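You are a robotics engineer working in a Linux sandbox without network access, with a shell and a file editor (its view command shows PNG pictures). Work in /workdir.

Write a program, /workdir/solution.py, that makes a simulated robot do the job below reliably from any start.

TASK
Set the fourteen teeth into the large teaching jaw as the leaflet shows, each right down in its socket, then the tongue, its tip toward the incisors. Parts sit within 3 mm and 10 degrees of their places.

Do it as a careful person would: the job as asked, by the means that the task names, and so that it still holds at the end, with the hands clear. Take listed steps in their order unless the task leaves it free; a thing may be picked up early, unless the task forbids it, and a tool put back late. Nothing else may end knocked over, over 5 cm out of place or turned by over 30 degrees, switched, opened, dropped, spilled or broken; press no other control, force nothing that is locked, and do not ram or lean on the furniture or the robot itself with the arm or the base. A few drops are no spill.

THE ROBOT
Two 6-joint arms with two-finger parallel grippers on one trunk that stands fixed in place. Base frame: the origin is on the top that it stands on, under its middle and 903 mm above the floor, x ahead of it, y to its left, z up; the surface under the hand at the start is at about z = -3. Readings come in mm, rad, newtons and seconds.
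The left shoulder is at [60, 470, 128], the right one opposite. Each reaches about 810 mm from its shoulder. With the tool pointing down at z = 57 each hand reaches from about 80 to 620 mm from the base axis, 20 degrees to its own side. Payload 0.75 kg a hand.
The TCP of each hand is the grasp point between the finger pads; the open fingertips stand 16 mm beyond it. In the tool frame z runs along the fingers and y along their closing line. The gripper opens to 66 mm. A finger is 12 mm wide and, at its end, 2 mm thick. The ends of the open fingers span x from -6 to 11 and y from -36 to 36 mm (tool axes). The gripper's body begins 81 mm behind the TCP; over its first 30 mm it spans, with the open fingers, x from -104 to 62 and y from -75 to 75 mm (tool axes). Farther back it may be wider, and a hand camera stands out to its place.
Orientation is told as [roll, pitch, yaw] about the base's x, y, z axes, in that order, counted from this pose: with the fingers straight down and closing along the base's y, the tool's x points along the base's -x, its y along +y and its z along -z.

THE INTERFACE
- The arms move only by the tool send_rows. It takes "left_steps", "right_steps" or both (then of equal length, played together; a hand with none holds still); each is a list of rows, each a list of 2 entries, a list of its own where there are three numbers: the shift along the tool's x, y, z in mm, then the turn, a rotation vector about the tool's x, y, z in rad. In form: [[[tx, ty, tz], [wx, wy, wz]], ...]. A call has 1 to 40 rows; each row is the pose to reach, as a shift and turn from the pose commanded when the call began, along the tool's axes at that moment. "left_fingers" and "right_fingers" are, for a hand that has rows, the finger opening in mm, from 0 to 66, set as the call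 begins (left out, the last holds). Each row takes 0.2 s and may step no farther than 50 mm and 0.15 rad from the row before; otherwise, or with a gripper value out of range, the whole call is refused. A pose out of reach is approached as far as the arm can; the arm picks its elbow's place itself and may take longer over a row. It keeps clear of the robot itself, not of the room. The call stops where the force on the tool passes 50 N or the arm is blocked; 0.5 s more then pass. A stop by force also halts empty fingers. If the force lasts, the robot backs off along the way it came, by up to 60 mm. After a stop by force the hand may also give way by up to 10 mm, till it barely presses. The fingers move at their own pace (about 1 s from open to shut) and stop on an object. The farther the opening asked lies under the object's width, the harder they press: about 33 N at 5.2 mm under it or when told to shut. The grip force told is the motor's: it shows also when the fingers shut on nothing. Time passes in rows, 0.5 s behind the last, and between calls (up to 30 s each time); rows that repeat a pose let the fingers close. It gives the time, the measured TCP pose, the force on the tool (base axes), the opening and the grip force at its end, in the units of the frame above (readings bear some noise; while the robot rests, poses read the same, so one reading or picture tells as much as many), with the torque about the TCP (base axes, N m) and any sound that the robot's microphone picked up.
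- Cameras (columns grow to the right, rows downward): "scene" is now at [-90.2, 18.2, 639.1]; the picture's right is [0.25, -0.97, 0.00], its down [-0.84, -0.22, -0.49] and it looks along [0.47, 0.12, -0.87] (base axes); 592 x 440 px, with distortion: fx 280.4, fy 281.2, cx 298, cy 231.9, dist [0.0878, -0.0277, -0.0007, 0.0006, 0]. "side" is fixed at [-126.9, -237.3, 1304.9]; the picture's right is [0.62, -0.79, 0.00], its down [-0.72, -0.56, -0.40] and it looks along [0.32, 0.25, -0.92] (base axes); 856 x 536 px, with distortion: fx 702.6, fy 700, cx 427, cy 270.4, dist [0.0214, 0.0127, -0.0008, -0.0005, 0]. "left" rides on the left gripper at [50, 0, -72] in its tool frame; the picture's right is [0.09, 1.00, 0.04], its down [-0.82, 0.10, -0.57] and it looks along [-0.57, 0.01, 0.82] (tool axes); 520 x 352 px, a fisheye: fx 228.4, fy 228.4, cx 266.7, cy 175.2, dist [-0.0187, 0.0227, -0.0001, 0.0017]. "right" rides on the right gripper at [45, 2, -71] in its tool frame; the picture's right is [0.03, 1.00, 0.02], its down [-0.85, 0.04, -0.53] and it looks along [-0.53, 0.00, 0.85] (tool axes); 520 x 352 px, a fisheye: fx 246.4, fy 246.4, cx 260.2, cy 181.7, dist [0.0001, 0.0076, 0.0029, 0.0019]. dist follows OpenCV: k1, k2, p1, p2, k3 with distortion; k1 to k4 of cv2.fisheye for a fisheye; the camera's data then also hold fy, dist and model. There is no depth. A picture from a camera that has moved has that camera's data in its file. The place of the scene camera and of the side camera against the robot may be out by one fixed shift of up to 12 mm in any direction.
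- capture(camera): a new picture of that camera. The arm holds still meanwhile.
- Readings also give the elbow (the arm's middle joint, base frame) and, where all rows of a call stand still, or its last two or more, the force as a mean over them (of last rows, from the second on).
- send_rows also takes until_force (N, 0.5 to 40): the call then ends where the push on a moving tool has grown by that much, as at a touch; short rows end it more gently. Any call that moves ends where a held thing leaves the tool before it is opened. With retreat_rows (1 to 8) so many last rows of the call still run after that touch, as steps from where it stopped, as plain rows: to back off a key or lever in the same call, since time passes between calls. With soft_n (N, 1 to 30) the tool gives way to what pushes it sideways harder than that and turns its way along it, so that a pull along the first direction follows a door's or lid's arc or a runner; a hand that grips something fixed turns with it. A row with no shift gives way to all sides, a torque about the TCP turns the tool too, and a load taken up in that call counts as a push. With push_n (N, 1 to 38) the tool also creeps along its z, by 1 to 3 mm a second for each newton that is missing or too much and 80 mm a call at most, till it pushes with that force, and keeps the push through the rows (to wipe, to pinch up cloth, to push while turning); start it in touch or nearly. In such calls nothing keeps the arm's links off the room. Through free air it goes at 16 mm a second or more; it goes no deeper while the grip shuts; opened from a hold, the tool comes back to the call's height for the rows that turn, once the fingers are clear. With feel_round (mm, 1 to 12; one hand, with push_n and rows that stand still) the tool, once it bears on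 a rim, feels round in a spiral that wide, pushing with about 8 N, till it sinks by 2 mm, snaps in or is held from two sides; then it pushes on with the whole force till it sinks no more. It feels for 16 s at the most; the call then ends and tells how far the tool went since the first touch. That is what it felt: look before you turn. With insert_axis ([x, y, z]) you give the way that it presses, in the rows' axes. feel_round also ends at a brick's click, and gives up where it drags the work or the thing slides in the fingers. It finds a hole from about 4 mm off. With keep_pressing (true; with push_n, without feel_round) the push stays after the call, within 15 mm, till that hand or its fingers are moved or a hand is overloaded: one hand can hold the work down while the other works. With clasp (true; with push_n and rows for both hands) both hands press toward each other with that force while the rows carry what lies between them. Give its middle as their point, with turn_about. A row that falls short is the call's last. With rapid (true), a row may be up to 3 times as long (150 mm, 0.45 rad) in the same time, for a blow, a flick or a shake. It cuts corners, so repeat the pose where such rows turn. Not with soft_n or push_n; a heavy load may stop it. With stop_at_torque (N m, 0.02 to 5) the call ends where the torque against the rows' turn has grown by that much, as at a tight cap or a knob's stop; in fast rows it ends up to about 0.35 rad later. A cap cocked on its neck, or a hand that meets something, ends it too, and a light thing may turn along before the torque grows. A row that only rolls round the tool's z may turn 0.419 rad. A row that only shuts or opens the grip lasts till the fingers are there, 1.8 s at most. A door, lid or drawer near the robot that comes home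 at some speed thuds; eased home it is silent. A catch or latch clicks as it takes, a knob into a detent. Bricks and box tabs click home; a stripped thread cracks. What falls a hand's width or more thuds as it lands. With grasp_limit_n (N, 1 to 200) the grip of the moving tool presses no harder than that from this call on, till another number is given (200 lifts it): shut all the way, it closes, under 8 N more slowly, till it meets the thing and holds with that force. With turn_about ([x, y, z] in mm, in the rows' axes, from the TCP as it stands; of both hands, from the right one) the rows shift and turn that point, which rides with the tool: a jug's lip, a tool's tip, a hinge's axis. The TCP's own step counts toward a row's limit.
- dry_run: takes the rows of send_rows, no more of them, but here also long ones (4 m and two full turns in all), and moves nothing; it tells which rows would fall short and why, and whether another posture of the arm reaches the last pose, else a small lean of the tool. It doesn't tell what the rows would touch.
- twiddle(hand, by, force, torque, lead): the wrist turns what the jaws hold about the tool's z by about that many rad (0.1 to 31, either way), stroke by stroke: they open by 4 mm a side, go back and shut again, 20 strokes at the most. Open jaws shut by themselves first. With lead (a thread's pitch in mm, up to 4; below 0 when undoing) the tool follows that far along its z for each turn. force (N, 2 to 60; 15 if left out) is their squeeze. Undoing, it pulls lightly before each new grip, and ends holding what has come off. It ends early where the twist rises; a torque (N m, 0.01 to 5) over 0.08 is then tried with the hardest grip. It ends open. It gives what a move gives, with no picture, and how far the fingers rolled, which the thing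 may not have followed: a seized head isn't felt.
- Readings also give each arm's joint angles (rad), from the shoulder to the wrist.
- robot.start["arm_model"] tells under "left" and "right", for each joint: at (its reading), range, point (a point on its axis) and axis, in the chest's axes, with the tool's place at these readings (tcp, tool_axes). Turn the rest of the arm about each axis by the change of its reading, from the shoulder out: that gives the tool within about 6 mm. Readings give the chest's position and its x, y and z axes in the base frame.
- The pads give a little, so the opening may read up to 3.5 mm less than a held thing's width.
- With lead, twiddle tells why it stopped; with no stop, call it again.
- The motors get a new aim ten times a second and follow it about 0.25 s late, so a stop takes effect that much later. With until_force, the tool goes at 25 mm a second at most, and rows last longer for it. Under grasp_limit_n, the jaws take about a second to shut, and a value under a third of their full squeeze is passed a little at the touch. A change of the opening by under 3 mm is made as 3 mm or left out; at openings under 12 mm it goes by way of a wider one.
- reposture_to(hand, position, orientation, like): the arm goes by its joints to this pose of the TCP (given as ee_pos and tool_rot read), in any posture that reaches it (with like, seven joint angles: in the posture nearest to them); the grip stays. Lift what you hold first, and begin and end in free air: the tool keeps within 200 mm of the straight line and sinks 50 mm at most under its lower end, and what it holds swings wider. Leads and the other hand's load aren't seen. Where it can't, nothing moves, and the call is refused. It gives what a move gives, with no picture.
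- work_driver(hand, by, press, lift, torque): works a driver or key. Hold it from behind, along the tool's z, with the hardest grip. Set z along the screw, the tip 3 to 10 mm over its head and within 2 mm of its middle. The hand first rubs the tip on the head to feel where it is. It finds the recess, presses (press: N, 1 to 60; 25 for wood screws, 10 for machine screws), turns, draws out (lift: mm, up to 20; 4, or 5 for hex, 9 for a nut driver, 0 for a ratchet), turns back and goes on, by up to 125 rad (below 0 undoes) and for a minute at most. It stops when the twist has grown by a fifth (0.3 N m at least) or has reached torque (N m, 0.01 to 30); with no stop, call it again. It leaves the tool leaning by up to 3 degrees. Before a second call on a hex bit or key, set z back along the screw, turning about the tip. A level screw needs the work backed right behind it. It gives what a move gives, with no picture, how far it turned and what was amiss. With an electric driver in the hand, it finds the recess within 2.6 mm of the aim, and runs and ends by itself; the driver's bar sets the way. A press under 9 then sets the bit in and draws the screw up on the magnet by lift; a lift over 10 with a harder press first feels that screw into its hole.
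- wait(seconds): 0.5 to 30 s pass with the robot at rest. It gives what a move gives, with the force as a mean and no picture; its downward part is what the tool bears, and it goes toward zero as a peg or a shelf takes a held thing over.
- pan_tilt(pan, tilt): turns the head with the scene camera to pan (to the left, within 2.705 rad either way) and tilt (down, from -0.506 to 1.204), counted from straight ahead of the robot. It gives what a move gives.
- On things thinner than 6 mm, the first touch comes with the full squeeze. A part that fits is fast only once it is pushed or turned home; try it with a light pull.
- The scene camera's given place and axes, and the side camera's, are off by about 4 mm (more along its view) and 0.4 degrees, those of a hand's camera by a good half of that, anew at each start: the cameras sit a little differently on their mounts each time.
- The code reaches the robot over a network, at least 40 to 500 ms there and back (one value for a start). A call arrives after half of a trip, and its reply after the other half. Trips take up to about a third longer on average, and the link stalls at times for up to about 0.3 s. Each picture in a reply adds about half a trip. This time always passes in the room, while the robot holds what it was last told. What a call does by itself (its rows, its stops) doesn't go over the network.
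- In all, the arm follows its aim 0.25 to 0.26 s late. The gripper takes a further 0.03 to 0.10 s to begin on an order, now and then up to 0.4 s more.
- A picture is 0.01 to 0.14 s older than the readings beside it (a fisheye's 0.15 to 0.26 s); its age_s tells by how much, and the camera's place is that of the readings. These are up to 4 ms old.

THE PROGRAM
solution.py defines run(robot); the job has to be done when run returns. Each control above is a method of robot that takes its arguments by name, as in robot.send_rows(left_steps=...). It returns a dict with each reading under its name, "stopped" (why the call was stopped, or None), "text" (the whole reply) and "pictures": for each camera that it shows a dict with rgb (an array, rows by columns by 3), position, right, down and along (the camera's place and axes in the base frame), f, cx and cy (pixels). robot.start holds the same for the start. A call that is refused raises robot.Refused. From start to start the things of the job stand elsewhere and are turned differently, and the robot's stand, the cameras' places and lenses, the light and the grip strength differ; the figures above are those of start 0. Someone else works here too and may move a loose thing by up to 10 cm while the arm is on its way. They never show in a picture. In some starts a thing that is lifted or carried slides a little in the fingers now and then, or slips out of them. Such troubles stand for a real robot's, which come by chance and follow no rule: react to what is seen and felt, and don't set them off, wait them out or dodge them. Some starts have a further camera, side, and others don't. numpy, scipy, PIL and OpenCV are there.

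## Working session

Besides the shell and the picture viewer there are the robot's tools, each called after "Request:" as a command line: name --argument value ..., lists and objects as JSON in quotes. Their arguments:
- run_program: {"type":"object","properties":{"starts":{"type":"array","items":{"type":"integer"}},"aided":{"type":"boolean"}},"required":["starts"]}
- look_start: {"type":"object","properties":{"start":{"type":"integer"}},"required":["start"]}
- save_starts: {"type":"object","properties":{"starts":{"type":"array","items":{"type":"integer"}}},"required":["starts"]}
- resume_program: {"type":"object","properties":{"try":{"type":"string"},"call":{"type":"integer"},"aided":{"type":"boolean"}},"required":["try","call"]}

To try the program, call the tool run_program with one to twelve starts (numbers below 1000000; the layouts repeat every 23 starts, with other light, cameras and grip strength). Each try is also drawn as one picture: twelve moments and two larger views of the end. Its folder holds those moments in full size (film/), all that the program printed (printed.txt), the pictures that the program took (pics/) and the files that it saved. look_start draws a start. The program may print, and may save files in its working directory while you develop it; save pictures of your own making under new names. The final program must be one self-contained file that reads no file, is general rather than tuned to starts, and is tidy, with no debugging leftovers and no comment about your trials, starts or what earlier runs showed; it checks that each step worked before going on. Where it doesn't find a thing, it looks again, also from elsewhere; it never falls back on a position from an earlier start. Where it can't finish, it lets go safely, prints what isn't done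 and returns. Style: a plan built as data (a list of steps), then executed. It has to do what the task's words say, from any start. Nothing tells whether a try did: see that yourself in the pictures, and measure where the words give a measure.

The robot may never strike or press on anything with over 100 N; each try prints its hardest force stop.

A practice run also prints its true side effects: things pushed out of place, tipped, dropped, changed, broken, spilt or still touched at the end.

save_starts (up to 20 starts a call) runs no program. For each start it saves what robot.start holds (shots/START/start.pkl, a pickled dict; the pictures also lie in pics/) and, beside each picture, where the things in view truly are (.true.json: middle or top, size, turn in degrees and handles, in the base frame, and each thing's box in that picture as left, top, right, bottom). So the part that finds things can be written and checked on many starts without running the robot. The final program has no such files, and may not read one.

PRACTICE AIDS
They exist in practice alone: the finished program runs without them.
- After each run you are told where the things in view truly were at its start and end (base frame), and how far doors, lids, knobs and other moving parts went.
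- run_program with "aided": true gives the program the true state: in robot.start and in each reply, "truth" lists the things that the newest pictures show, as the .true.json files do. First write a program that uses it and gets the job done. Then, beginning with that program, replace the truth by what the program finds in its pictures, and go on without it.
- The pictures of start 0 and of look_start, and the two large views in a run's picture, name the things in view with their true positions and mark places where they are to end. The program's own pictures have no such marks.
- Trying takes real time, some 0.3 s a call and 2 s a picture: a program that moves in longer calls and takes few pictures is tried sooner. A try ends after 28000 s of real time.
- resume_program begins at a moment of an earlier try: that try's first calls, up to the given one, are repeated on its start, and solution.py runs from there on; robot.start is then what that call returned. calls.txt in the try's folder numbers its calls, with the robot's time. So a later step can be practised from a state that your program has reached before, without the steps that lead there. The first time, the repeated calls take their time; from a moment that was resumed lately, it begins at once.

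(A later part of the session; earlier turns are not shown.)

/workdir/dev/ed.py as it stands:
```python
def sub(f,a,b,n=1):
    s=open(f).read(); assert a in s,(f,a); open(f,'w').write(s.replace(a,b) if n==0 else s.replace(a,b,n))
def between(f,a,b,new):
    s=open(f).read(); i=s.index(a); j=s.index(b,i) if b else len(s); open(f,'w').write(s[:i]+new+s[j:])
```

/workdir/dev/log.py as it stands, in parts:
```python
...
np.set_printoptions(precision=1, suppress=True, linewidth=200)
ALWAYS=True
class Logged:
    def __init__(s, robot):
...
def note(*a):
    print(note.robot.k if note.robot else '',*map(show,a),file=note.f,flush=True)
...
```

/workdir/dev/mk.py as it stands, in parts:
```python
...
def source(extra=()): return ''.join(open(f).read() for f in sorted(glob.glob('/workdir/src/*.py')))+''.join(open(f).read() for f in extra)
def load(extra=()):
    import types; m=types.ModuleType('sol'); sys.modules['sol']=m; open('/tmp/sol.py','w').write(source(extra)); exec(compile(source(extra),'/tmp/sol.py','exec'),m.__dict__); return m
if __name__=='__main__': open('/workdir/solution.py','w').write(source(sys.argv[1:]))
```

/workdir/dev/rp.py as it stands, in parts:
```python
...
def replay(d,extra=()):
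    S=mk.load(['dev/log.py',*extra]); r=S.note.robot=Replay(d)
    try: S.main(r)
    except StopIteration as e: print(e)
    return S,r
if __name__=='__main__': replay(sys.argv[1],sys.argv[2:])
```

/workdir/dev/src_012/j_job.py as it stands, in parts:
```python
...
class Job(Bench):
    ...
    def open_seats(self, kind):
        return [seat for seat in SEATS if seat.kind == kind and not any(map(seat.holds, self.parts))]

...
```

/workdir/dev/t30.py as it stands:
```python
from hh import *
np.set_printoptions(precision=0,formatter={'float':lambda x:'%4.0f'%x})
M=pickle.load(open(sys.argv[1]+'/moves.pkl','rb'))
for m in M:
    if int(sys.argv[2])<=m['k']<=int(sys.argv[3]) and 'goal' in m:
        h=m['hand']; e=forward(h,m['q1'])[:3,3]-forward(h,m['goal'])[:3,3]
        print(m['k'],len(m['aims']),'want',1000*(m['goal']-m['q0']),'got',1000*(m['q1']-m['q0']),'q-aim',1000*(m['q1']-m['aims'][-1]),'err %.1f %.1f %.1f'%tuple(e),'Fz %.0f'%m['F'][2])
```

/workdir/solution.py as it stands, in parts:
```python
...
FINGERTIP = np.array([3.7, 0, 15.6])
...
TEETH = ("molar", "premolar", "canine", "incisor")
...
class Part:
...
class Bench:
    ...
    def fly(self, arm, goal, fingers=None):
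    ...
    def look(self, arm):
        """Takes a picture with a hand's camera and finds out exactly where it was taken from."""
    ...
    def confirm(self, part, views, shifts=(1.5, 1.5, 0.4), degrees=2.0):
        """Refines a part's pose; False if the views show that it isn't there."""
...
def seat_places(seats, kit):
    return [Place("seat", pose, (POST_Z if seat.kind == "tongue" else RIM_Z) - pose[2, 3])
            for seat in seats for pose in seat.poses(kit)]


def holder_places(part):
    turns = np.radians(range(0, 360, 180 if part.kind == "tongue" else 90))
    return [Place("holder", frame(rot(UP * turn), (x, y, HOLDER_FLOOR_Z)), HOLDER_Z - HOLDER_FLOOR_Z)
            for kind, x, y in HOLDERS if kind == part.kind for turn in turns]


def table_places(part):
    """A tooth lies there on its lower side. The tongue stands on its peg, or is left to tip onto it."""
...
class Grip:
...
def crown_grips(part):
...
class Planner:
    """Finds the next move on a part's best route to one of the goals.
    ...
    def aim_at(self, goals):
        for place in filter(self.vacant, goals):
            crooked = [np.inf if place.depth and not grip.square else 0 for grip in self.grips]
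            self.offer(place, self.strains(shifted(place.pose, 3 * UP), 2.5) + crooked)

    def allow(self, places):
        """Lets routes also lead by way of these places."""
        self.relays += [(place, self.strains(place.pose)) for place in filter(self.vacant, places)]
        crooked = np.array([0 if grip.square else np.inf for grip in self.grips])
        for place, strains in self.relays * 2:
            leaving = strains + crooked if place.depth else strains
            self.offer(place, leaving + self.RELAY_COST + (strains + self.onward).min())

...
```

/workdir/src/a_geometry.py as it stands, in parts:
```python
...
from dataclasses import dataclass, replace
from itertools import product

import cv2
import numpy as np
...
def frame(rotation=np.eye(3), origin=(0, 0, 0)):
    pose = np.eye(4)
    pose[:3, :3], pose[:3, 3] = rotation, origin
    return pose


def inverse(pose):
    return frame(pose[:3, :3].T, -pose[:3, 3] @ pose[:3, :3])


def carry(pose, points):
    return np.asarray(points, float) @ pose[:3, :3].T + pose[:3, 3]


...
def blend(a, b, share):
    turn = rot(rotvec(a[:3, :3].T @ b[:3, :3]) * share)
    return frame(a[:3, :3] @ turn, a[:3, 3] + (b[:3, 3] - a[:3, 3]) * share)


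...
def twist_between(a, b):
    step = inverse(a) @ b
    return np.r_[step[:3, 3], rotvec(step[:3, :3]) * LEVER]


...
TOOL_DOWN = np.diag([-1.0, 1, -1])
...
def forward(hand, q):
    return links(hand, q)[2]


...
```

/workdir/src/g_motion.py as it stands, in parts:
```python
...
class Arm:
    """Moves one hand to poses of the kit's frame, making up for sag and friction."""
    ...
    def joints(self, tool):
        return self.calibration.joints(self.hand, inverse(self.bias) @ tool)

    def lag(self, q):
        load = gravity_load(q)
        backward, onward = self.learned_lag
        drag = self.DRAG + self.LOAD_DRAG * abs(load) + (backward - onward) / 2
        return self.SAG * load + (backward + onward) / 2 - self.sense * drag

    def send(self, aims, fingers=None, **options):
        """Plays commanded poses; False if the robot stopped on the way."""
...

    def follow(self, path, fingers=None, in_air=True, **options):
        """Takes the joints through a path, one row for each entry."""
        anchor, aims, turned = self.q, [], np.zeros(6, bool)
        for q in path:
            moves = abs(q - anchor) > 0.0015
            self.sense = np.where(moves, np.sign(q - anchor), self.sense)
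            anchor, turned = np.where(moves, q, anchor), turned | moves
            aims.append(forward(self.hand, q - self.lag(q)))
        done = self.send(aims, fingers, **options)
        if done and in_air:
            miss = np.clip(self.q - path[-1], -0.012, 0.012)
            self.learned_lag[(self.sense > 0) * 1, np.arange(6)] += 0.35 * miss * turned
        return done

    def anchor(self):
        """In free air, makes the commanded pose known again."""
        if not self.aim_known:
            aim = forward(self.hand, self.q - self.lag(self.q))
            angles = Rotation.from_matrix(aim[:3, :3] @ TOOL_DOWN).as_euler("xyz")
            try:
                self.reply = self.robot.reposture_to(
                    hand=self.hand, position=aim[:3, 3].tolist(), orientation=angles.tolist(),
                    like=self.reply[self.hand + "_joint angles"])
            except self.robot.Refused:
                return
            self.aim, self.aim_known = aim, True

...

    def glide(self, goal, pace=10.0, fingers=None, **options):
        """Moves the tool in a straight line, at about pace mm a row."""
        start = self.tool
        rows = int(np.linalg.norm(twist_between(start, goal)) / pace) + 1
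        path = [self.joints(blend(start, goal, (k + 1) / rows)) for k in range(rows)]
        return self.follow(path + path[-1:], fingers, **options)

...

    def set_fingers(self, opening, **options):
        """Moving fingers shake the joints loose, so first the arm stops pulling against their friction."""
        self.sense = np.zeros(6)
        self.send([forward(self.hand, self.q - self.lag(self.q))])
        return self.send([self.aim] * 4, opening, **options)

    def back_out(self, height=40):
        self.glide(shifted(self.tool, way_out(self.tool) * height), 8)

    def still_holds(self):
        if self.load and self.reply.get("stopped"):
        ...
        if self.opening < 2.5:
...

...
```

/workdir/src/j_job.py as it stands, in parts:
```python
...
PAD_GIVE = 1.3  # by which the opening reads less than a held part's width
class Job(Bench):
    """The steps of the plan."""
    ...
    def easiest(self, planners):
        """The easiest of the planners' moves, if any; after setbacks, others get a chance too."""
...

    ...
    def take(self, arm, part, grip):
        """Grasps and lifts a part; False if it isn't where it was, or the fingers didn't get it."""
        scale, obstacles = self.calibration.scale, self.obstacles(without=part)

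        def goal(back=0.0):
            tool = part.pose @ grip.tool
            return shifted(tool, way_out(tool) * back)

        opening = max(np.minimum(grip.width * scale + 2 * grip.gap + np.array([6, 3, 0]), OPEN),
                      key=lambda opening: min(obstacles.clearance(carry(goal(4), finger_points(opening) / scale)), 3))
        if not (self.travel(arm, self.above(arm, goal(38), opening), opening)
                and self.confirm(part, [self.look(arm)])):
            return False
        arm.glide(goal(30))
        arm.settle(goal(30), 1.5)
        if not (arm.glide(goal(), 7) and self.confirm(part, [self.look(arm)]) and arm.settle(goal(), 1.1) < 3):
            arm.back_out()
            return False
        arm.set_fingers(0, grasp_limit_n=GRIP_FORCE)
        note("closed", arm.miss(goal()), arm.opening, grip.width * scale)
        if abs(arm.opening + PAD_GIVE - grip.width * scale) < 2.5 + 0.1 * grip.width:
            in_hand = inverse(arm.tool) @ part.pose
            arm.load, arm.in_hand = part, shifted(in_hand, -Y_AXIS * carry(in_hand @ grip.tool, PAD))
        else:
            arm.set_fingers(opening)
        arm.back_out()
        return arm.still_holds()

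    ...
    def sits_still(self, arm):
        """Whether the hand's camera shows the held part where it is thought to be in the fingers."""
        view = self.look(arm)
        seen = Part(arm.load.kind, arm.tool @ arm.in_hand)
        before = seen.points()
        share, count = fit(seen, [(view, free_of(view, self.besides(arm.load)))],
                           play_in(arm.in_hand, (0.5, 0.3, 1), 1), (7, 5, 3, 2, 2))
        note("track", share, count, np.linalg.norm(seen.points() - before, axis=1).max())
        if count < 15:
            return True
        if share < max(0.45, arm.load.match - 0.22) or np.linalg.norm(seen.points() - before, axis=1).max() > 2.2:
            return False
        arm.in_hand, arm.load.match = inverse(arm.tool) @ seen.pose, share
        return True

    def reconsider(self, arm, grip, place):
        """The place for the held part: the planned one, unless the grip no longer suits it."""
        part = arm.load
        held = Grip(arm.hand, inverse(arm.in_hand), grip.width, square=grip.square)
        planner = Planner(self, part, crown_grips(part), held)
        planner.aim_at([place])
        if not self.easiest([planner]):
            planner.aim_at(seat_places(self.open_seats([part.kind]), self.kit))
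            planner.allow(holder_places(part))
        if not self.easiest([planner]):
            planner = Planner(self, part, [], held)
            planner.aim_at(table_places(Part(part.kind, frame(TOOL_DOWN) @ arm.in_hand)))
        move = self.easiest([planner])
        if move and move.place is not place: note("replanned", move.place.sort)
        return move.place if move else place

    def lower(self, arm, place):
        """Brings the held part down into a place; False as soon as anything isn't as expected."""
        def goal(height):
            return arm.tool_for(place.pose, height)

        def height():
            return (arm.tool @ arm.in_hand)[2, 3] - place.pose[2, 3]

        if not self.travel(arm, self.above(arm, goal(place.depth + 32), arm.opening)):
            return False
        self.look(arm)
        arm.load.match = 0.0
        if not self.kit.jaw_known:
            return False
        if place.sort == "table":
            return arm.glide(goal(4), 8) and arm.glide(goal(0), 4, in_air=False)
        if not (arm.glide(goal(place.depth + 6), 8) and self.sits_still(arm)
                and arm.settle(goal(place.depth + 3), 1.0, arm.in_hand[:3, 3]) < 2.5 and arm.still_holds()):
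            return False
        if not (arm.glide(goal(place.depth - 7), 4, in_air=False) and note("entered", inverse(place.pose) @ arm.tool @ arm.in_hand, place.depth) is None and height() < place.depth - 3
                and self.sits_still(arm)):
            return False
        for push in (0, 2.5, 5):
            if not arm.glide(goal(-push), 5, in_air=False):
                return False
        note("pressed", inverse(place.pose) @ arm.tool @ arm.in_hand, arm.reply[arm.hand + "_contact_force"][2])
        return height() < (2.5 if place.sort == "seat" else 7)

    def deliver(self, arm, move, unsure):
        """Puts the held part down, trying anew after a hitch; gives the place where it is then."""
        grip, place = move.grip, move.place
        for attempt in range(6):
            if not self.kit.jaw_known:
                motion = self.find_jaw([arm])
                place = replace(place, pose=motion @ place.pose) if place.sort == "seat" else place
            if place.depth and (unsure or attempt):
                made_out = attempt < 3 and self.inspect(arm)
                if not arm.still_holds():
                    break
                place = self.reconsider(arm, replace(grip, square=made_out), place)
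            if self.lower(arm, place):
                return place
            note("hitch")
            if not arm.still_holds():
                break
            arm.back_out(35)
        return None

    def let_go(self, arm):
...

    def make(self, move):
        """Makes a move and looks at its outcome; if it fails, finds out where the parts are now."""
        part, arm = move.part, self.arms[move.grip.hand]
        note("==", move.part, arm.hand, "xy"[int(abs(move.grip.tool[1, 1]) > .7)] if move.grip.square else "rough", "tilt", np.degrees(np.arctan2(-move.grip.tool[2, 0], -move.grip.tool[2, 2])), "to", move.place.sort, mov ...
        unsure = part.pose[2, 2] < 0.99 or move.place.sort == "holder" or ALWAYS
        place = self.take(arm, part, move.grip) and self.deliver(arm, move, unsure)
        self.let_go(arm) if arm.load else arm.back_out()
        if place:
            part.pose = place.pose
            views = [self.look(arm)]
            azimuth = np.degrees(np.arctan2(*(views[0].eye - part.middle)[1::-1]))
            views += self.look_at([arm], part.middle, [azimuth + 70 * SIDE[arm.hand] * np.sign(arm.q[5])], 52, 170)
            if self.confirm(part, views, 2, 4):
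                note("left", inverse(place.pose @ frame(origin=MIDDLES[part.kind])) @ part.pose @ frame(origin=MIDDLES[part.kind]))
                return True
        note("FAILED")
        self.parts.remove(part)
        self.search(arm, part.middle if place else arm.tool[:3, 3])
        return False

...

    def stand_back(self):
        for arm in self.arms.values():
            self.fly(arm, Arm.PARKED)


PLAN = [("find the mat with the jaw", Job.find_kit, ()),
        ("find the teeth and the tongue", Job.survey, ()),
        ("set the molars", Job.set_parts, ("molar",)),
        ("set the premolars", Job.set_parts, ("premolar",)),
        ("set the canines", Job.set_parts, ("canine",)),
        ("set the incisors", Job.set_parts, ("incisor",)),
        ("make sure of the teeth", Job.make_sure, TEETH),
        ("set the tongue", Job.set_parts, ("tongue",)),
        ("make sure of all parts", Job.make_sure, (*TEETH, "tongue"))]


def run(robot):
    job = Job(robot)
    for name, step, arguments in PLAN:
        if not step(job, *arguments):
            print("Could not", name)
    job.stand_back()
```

```bash
cd /workdir && export OMP_NUM_THREADS=1 && python3 dev/brief.py runs/016_start0 runs/016_start16; grep -n hitch runs/016_start*/notes.txt
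```

```text
##### runs/016_start0 17 moves

     41 stock v16 n15 pre(22 -180 3 t81 m0.75)
187 pre(-135 121 46 t0 m0.78) left y10 >seat -56,-28 2.65 c.89/58 c.79/81 w0.1/0.50 I.85[-1.3 -0.1 2.4|-0 -0 0] t.82 t.82 c.85/78
408 can(151 -83 52 t0 m0.75) right y-0 >seat 42,-45 3.89 c.80/48 c.73/78 w0.2/0.88 I.88[0.1 0.0 -2.7|0 -1 0] t.83 t.93 c.87/46
444 inc(-239 41 44 t0 m0.70) left x10 >seat -9,-61 3.02 c.91/46 c.73/72 w0.0/1.61 I.87 t.71 t.89 c.71/52~2.17 p[0.0 -0.1 -1.5|-0 0 0] 1.90 L[-0.4 0.6 -2.0|-3 0 1]
545 inc(232 -63 43 t1 m0.74) right y10 >seat -26,-56 4 c.91/51 c.76/81 w-0.1/0.96 I.87 t.78 e[1.6 -1.2 -4.2] t.78 c.94/24
##### runs/016_start16 18 moves

     41 stock v16 n15 pre(-17 168 1 t83 m0.77)
104 mol(-194 -4 40 t1 m0.81) left y20 >seat -81,50 3.31 c.88/65 c.80/75 w-0.1/0.58 I.79 t.71~1.96 t.73 c.70/93
245 pre(169 -147 38 t0 m0.74) right y10 >seat -56,-28 2.77 c.89/67 c.84/86 w-0.1/0.55 I.78 t.68 e[-1.1 -0.3 -3.1] t.80 c.84/82
346 pre(14 -190 2 t81 m0) right y60 >seat 66,-8 7.88 c.75/103 c.68/110 w-0.1/1.15 I.64 I.66 t.52 t.44 372 hitch I.66 t.61 t.49 c.85/18
431 can(-228 -25 53 t1 m0.76) left y-0 >seat -42,-45 4.62 c.89/46 c.89/72 w0.0/0.89 I.87 t.84~1.97 458 hitch I.87 463 replanned holder t.90 t.93 c.89/75
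619 inc(-277 14 44 t0 m0.77) left y20 >seat 26,-56 4.67 c.92/52 c.91/90 w-0.0/1.76 I.87 t.86 e[-0.9 -0.8 5.7] 638 hitch I.85 t.86 t.74 c.96/17
runs/016_start16/notes.txt:105:372 hitch
runs/016_start16/notes.txt:130:458 hitch
runs/016_start16/notes.txt:190:638 hitch
```

```bash
cd /workdir && export OMP_NUM_THREADS=1 && python3 dev/t30.py runs/016_start16 447 458; echo; python3 dev/t30.py runs/016_start16 630 639; echo;  python3 dev/t30.py runs/016_start0 556 568
```

```text
447 26 want [-905 -121 -617 -895 1138 1283] got [-911 -126 -612 -892 1137 1278] q-aim [   2    8   19    5    1   -9] err -1.0 -1.0 -0.8 Fz -3
448 29 want [-222  255 -693  -20  404 -2534] got [-222  259 -703  -22  401 -2535] q-aim [   5    9    6   -1   -2    5] err 1.1 -1.6 0.7 Fz 2
450 6 want [   1  -38  199    0 -136    5] got [  -2  -30  177   -1 -128   -0] q-aim [   2   42  -18   -1   10   -6] err 2.8 -0.9 2.3 Fz 2
452 2 want [  -1  -16   45   12  -28    1] got [  -3   -9   37   10  -28    1] q-aim [   4   43   -8   -3    5   -3] err 1.6 -0.7 -1.3 Fz 1
453 2 want [   1   -7    9    2   -1    0] got [   0   -3    5   -0   -3   -2] q-aim [   4   43   -6   -3    3   -4] err 1.4 -0.4 -1.4 Fz 2
454 2 want [   1   -4    3    2    2    2] got [   0   -1    2    4    5    1] q-aim [   4   44   -6    0    3   -4] err -0.0 0.4 -1.3 Fz 0
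455 2 want [   1   -3    2   -3   -3    2] got [  -2   -7    9   -3   -9   -0] q-aim [   2   38    3    1   -1   -5] err 1.6 0.9 -0.3 Fz 2
456 2 want [   3    4   -7   -0    6    2] got [   1   12  -14   -3   11    3] q-aim [  -5   14    7   -2    6   -3] err 1.6 0.7 -2.7 Fz -2
457 2 want [   2   -8    7    3   -5   -1] got [   3   -1    4   -1   -4    1] q-aim [  -3   47   -5   -5    4   -2] err 0.4 -0.1 -3.1 Fz -2
458 2 want [  -1   -7    3    4   -1   -2] got [  -1    3   -7    2    8   -1] q-aim [  -3   53  -13   -4   12    7] err 0.2 0.3 -2.9 Fz -2

630 26 want [ 895  121  620  901 -1134 -1296] got [ 892  110  630  907 -1140 -1305] q-aim [  -7    1    5   -0    2    1] err 0.4 -2.1 0.6 Fz 2
633 26 want [-902 -112 -630 -902 1141 1295] got [-907 -122 -622 -897 1138 1292] q-aim [   4    6   20    5   -1   -6] err -2.1 -0.2 -0.3 Fz -2
634 18 want [-146  172 -471  -75  -55 -1292] got [-145  186 -501  -75  -50 -1301] q-aim [   4   19  -10    3   11    1] err 1.2 -3.8 1.8 Fz -1
636 6 want [  -1   -7  131    1  -97   15] got [  -0   -5  137   -1 -103   13] q-aim [   5   35    8    1    1   -7] err -0.5 -0.2 -2.9 Fz 1
638 4 want [   2    1   32  -10  -33    7] got [   0   -4   25   -9  -27    7] q-aim [  -4   28   -3    3   10   -5] err 1.0 -0.1 5.7 Fz 1
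639 6 want [   3   12 -141    2  129   -8] got [   4    9 -133    1  125   -5] q-aim [  -2    6   23   -5   -1   10] err -0.2 0.5 -0.3 Fz -2

556 17 want [ 405  440 -649  130  365  680] got [ 409  443 -642  131  357  684] q-aim [  -2    8   24   -0   -9   -4] err -2.1 0.2 -3.3 Fz 0
557 27 want [ 972  324  461  855 -1126 -1237] got [ 972  323  463  862 -1129 -1240] q-aim [  -7    2    7    1    3    4] err -0.2 -0.2 0.7 Fz 2
560 27 want [-967 -319 -463 -865 1128 1241] got [-966 -319 -464 -864 1128 1243] q-aim [   2   10   19    5   -2   -9] err -0.1 -0.4 0.4 Fz -3
561 21 want [-182  327 -773   16  259 -1312] got [-183  332 -778   18  263 -1315] q-aim [   3   12   15   -0    1    4] err 0.2 0.0 -2.0 Fz -4
563 6 want [   1   -4  115   -1 -101    2] got [   0   -4  107    4 -102    7] q-aim [   3   38   -7    4    6   -2] err 0.0 1.7 2.6 Fz 1
565 2 want [   5    1   17  -18   -9   -4] got [   4   -4   19  -16  -13   -5] q-aim [  -5   34    0    3    3    5] err 0.4 0.3 1.8 Fz 1
566 2 want [   1    4   -2   -1    4    1] got [   0   -0    2   -2   -4   -1] q-aim [  -5    4   23    2   -9    4] err 0.7 0.6 1.3 Fz -1
567 2 want [   0    4   -4    1    8    2] got [  -0    2   -2    0    2   -0] q-aim [  -5    4   22    2  -10   -7] err 0.9 0.4 0.8 Fz 2
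568 2 want [   1    3   -2    1    6    2] got [   2    8   -3   -3   10    2] q-aim [  -3   11   20   -1   -3   -6] err -0.2 -0.6 -2.7 Fz -2
```

```bash
cd /workdir && export OMP_NUM_THREADS=1 && cp -r src dev/src_016 && cat > /tmp/e.py <<'E'
import sys; sys.path.insert(0,'dev')
from ed import *
g='src/g_motion.py'; j='src/j_job.py'
between(g,'    def follow(','    def anchor(','''    def follow(self, path, fingers=None, in_air=True):
        """Takes the joints through a path, one row for each entry."""
        start = anchor = self.q
        aims = []
        for q in path:
            moves = abs(q - anchor) > 0.002
            self.sense, anchor = np.where(moves, np.sign(q - anchor), self.sense), np.where(moves, q, anchor)
            aims.append(forward(self.hand, q - self.lag(q)))
        done = self.send(aims, fingers)
        if done and in_air:
            miss = np.clip(self.q - path[-1], -0.012, 0.012) * (abs(path[-1] - start) > 0.003)
            self.learned_lag[(self.sense > 0) * 1, np.arange(6)] += 0.2 * miss
        return done

''')
between(g,'    def glide(','    def set_fingers(','''    def glide(self, goal, pace=10.0, in_air=True):
        """Moves the tool in a straight line, at about pace mm a row."""
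        start = self.tool
        rows = int(np.linalg.norm(twist_between(start, goal)) / pace) + 1
        path = [self.joints(blend(start, goal, (k + 1) / rows)) for k in range(rows)]
        return self.follow(path + path[-1:], in_air=in_air)

    def settle(self, goal, tolerance, point=FINGERTIP):
        """Corrects the tool's pose till a point of it is close to the goal's; False if it stays far off."""
        def miss():
            return np.linalg.norm((carry(self.tool, point) - carry(goal, point)) / tolerance)

        for _ in range(7):
            if miss() <= 1 or not self.glide(goal):
                break
        return miss() < 2.3

''')
sub(j,'''self.confirm(part, [self.look(arm)]) and arm.settle(goal(), 1.1) < 3):''','''self.confirm(part, [self.look(arm)]) and arm.settle(goal(), 1.3)):''')
sub(j,'arm.settle(goal(30), 1.5)','arm.settle(goal(30), (1.5, 1.5, 5))')
sub(j,'note("closed", arm.miss(goal()),','note("closed", np.linalg.norm(carry(arm.tool, FINGERTIP) - carry(goal(), FINGERTIP)),')
sub(j,'share < max(0.45, arm.load.match - 0.22)','share < max(0.38, arm.load.match - 0.22)')
between(j,'        if not (arm.glide(goal(place.depth + 6), 8)','    def deliver(','''        if not (arm.glide(goal(place.depth + 7), 8) and self.sits_still(arm) and arm.still_holds()
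                and arm.settle(goal(place.depth + 4), (1.2, 1.2, 4), arm.in_hand[:3, 3])):
            return False
        entered = any(arm.glide(goal(place.depth - 8), 4, in_air=False) and height() < place.depth - 4
                      for _ in range(2))
        note("entered", inverse(place.pose) @ arm.tool @ arm.in_hand, place.depth - 1)
        if not (entered and self.sits_still(arm)):
            return False
        pressed = all(arm.glide(goal(-push), 5, in_air=False) for push in (0, 2.5, 5))
        note("pressed", inverse(place.pose) @ arm.tool @ arm.in_hand, arm.reply[arm.hand + "_contact_force"][2])
        return pressed and height() < (2.5 if place.sort == "seat" else 7)

''')
sub(j,' or move.place.sort == "holder" or ALWAYS',' or move.place.sort == "holder"')
between(j,'    def stand_back(',None,'''    def stand_back(self):
        """Lays down whatever is still held, and takes both hands away."""
        for arm in self.arms.values():
            if arm.still_holds():
                arm.back_out()
                self.lower(arm, self.place_on_table(arm) or table_places(arm.load)[0])
                self.let_go(arm)
            if self.calibration:
                self.fly(arm, Arm.PARKED)


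@dataclass
class Step:
    name: str
    action: Callable  # gives whether it worked
    kinds: tuple = ()
    vital: bool = True  # if not, a later step makes up for what this one leaves undone


PLAN = [Step("find the mat with the jaw", Job.find_kit),
        Step("find the teeth and the tongue", Job.survey),
        Step("set the molars", Job.set_parts, ("molar",), vital=False),
        Step("set the premolars", Job.set_parts, ("premolar",), vital=False),
        Step("set the canines", Job.set_parts, ("canine",), vital=False),
        Step("set the incisors", Job.set_parts, ("incisor",), vital=False),
        Step("get all teeth right down in their sockets", Job.make_sure, TEETH),
        Step("set the tongue", Job.set_parts, ("tongue",), vital=False),
        Step("get all parts to sit in their places", Job.make_sure, (*TEETH, "tongue"))]


def run(robot):
    job = Job(robot)
    try:
        for step in PLAN:
            if not step.action(job, *step.kinds):
                print("Could not" if step.vital else "Could not yet", step.name)
                if step.vital:
                    break
    except robot.Refused as refusal:
        print("The robot refused a call:", refusal)
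    job.stand_back()
    for seat in job.open_seats():
        print("Not in place: the", seat.name)
''')
between(j,'    def reconsider(','    def lower(','''    def place_on_table(self, arm):
        """Where the held part can be laid down, if anywhere."""
        planner = Planner(self, arm.load, [], Grip(arm.hand, inverse(arm.in_hand), arm.opening + PAD_GIVE))
        planner.aim_at(table_places(Part(arm.load.kind, frame(TOOL_DOWN) @ arm.in_hand)))
        move = self.easiest([planner])
        return move and move.place

    def reconsider(self, arm, grip, place):
        """The place for the held part: the planned one, unless the grip no longer suits it."""
        part = arm.load
        held = Grip(arm.hand, inverse(arm.in_hand), grip.width, square=grip.square)
        planner = Planner(self, part, crown_grips(part), held)
        planner.aim_at([place])
        if not self.easiest([planner]):
            note("replanned")
            planner.aim_at(seat_places(self.open_seats([part.kind]), self.kit))
            planner.allow(holder_places(part))
        move = self.easiest([planner])
        return move.place if move else self.place_on_table(arm) or place

''')
sub('src/a_geometry.py','from itertools import product\n','from itertools import product\nfrom typing import Callable\n')
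sub('dev/log.py','ALWAYS=True\n','')
sub('dev/mk.py',"if __name__=='__main__': open('/workdir/solution.py','w').write(source(sys.argv[1:]))",'''if __name__=='__main__':
    import re; s=source(sys.argv[1:])
    if len(sys.argv)==1: s=re.sub(r'(?m)^ +note\\(.*\\n','',s); assert 'note(' not in s
    open('/workdir/solution.py','w').write(s)''')
E
python3 /tmp/e.py && python3 dev/rp.py runs/016_start16 | tail -5 && python3 dev/mk.py dev/log.py
```

```text
44 confirm molar 1 0.94 70 0.11
47 confirm molar 1 0.85 78 0.13
49 closed 2.08 28.50 29.86
51 hitch
diverged at 52: log send_rows ['left_fingers', 'left_steps'] now send_rows ['right_steps']
```

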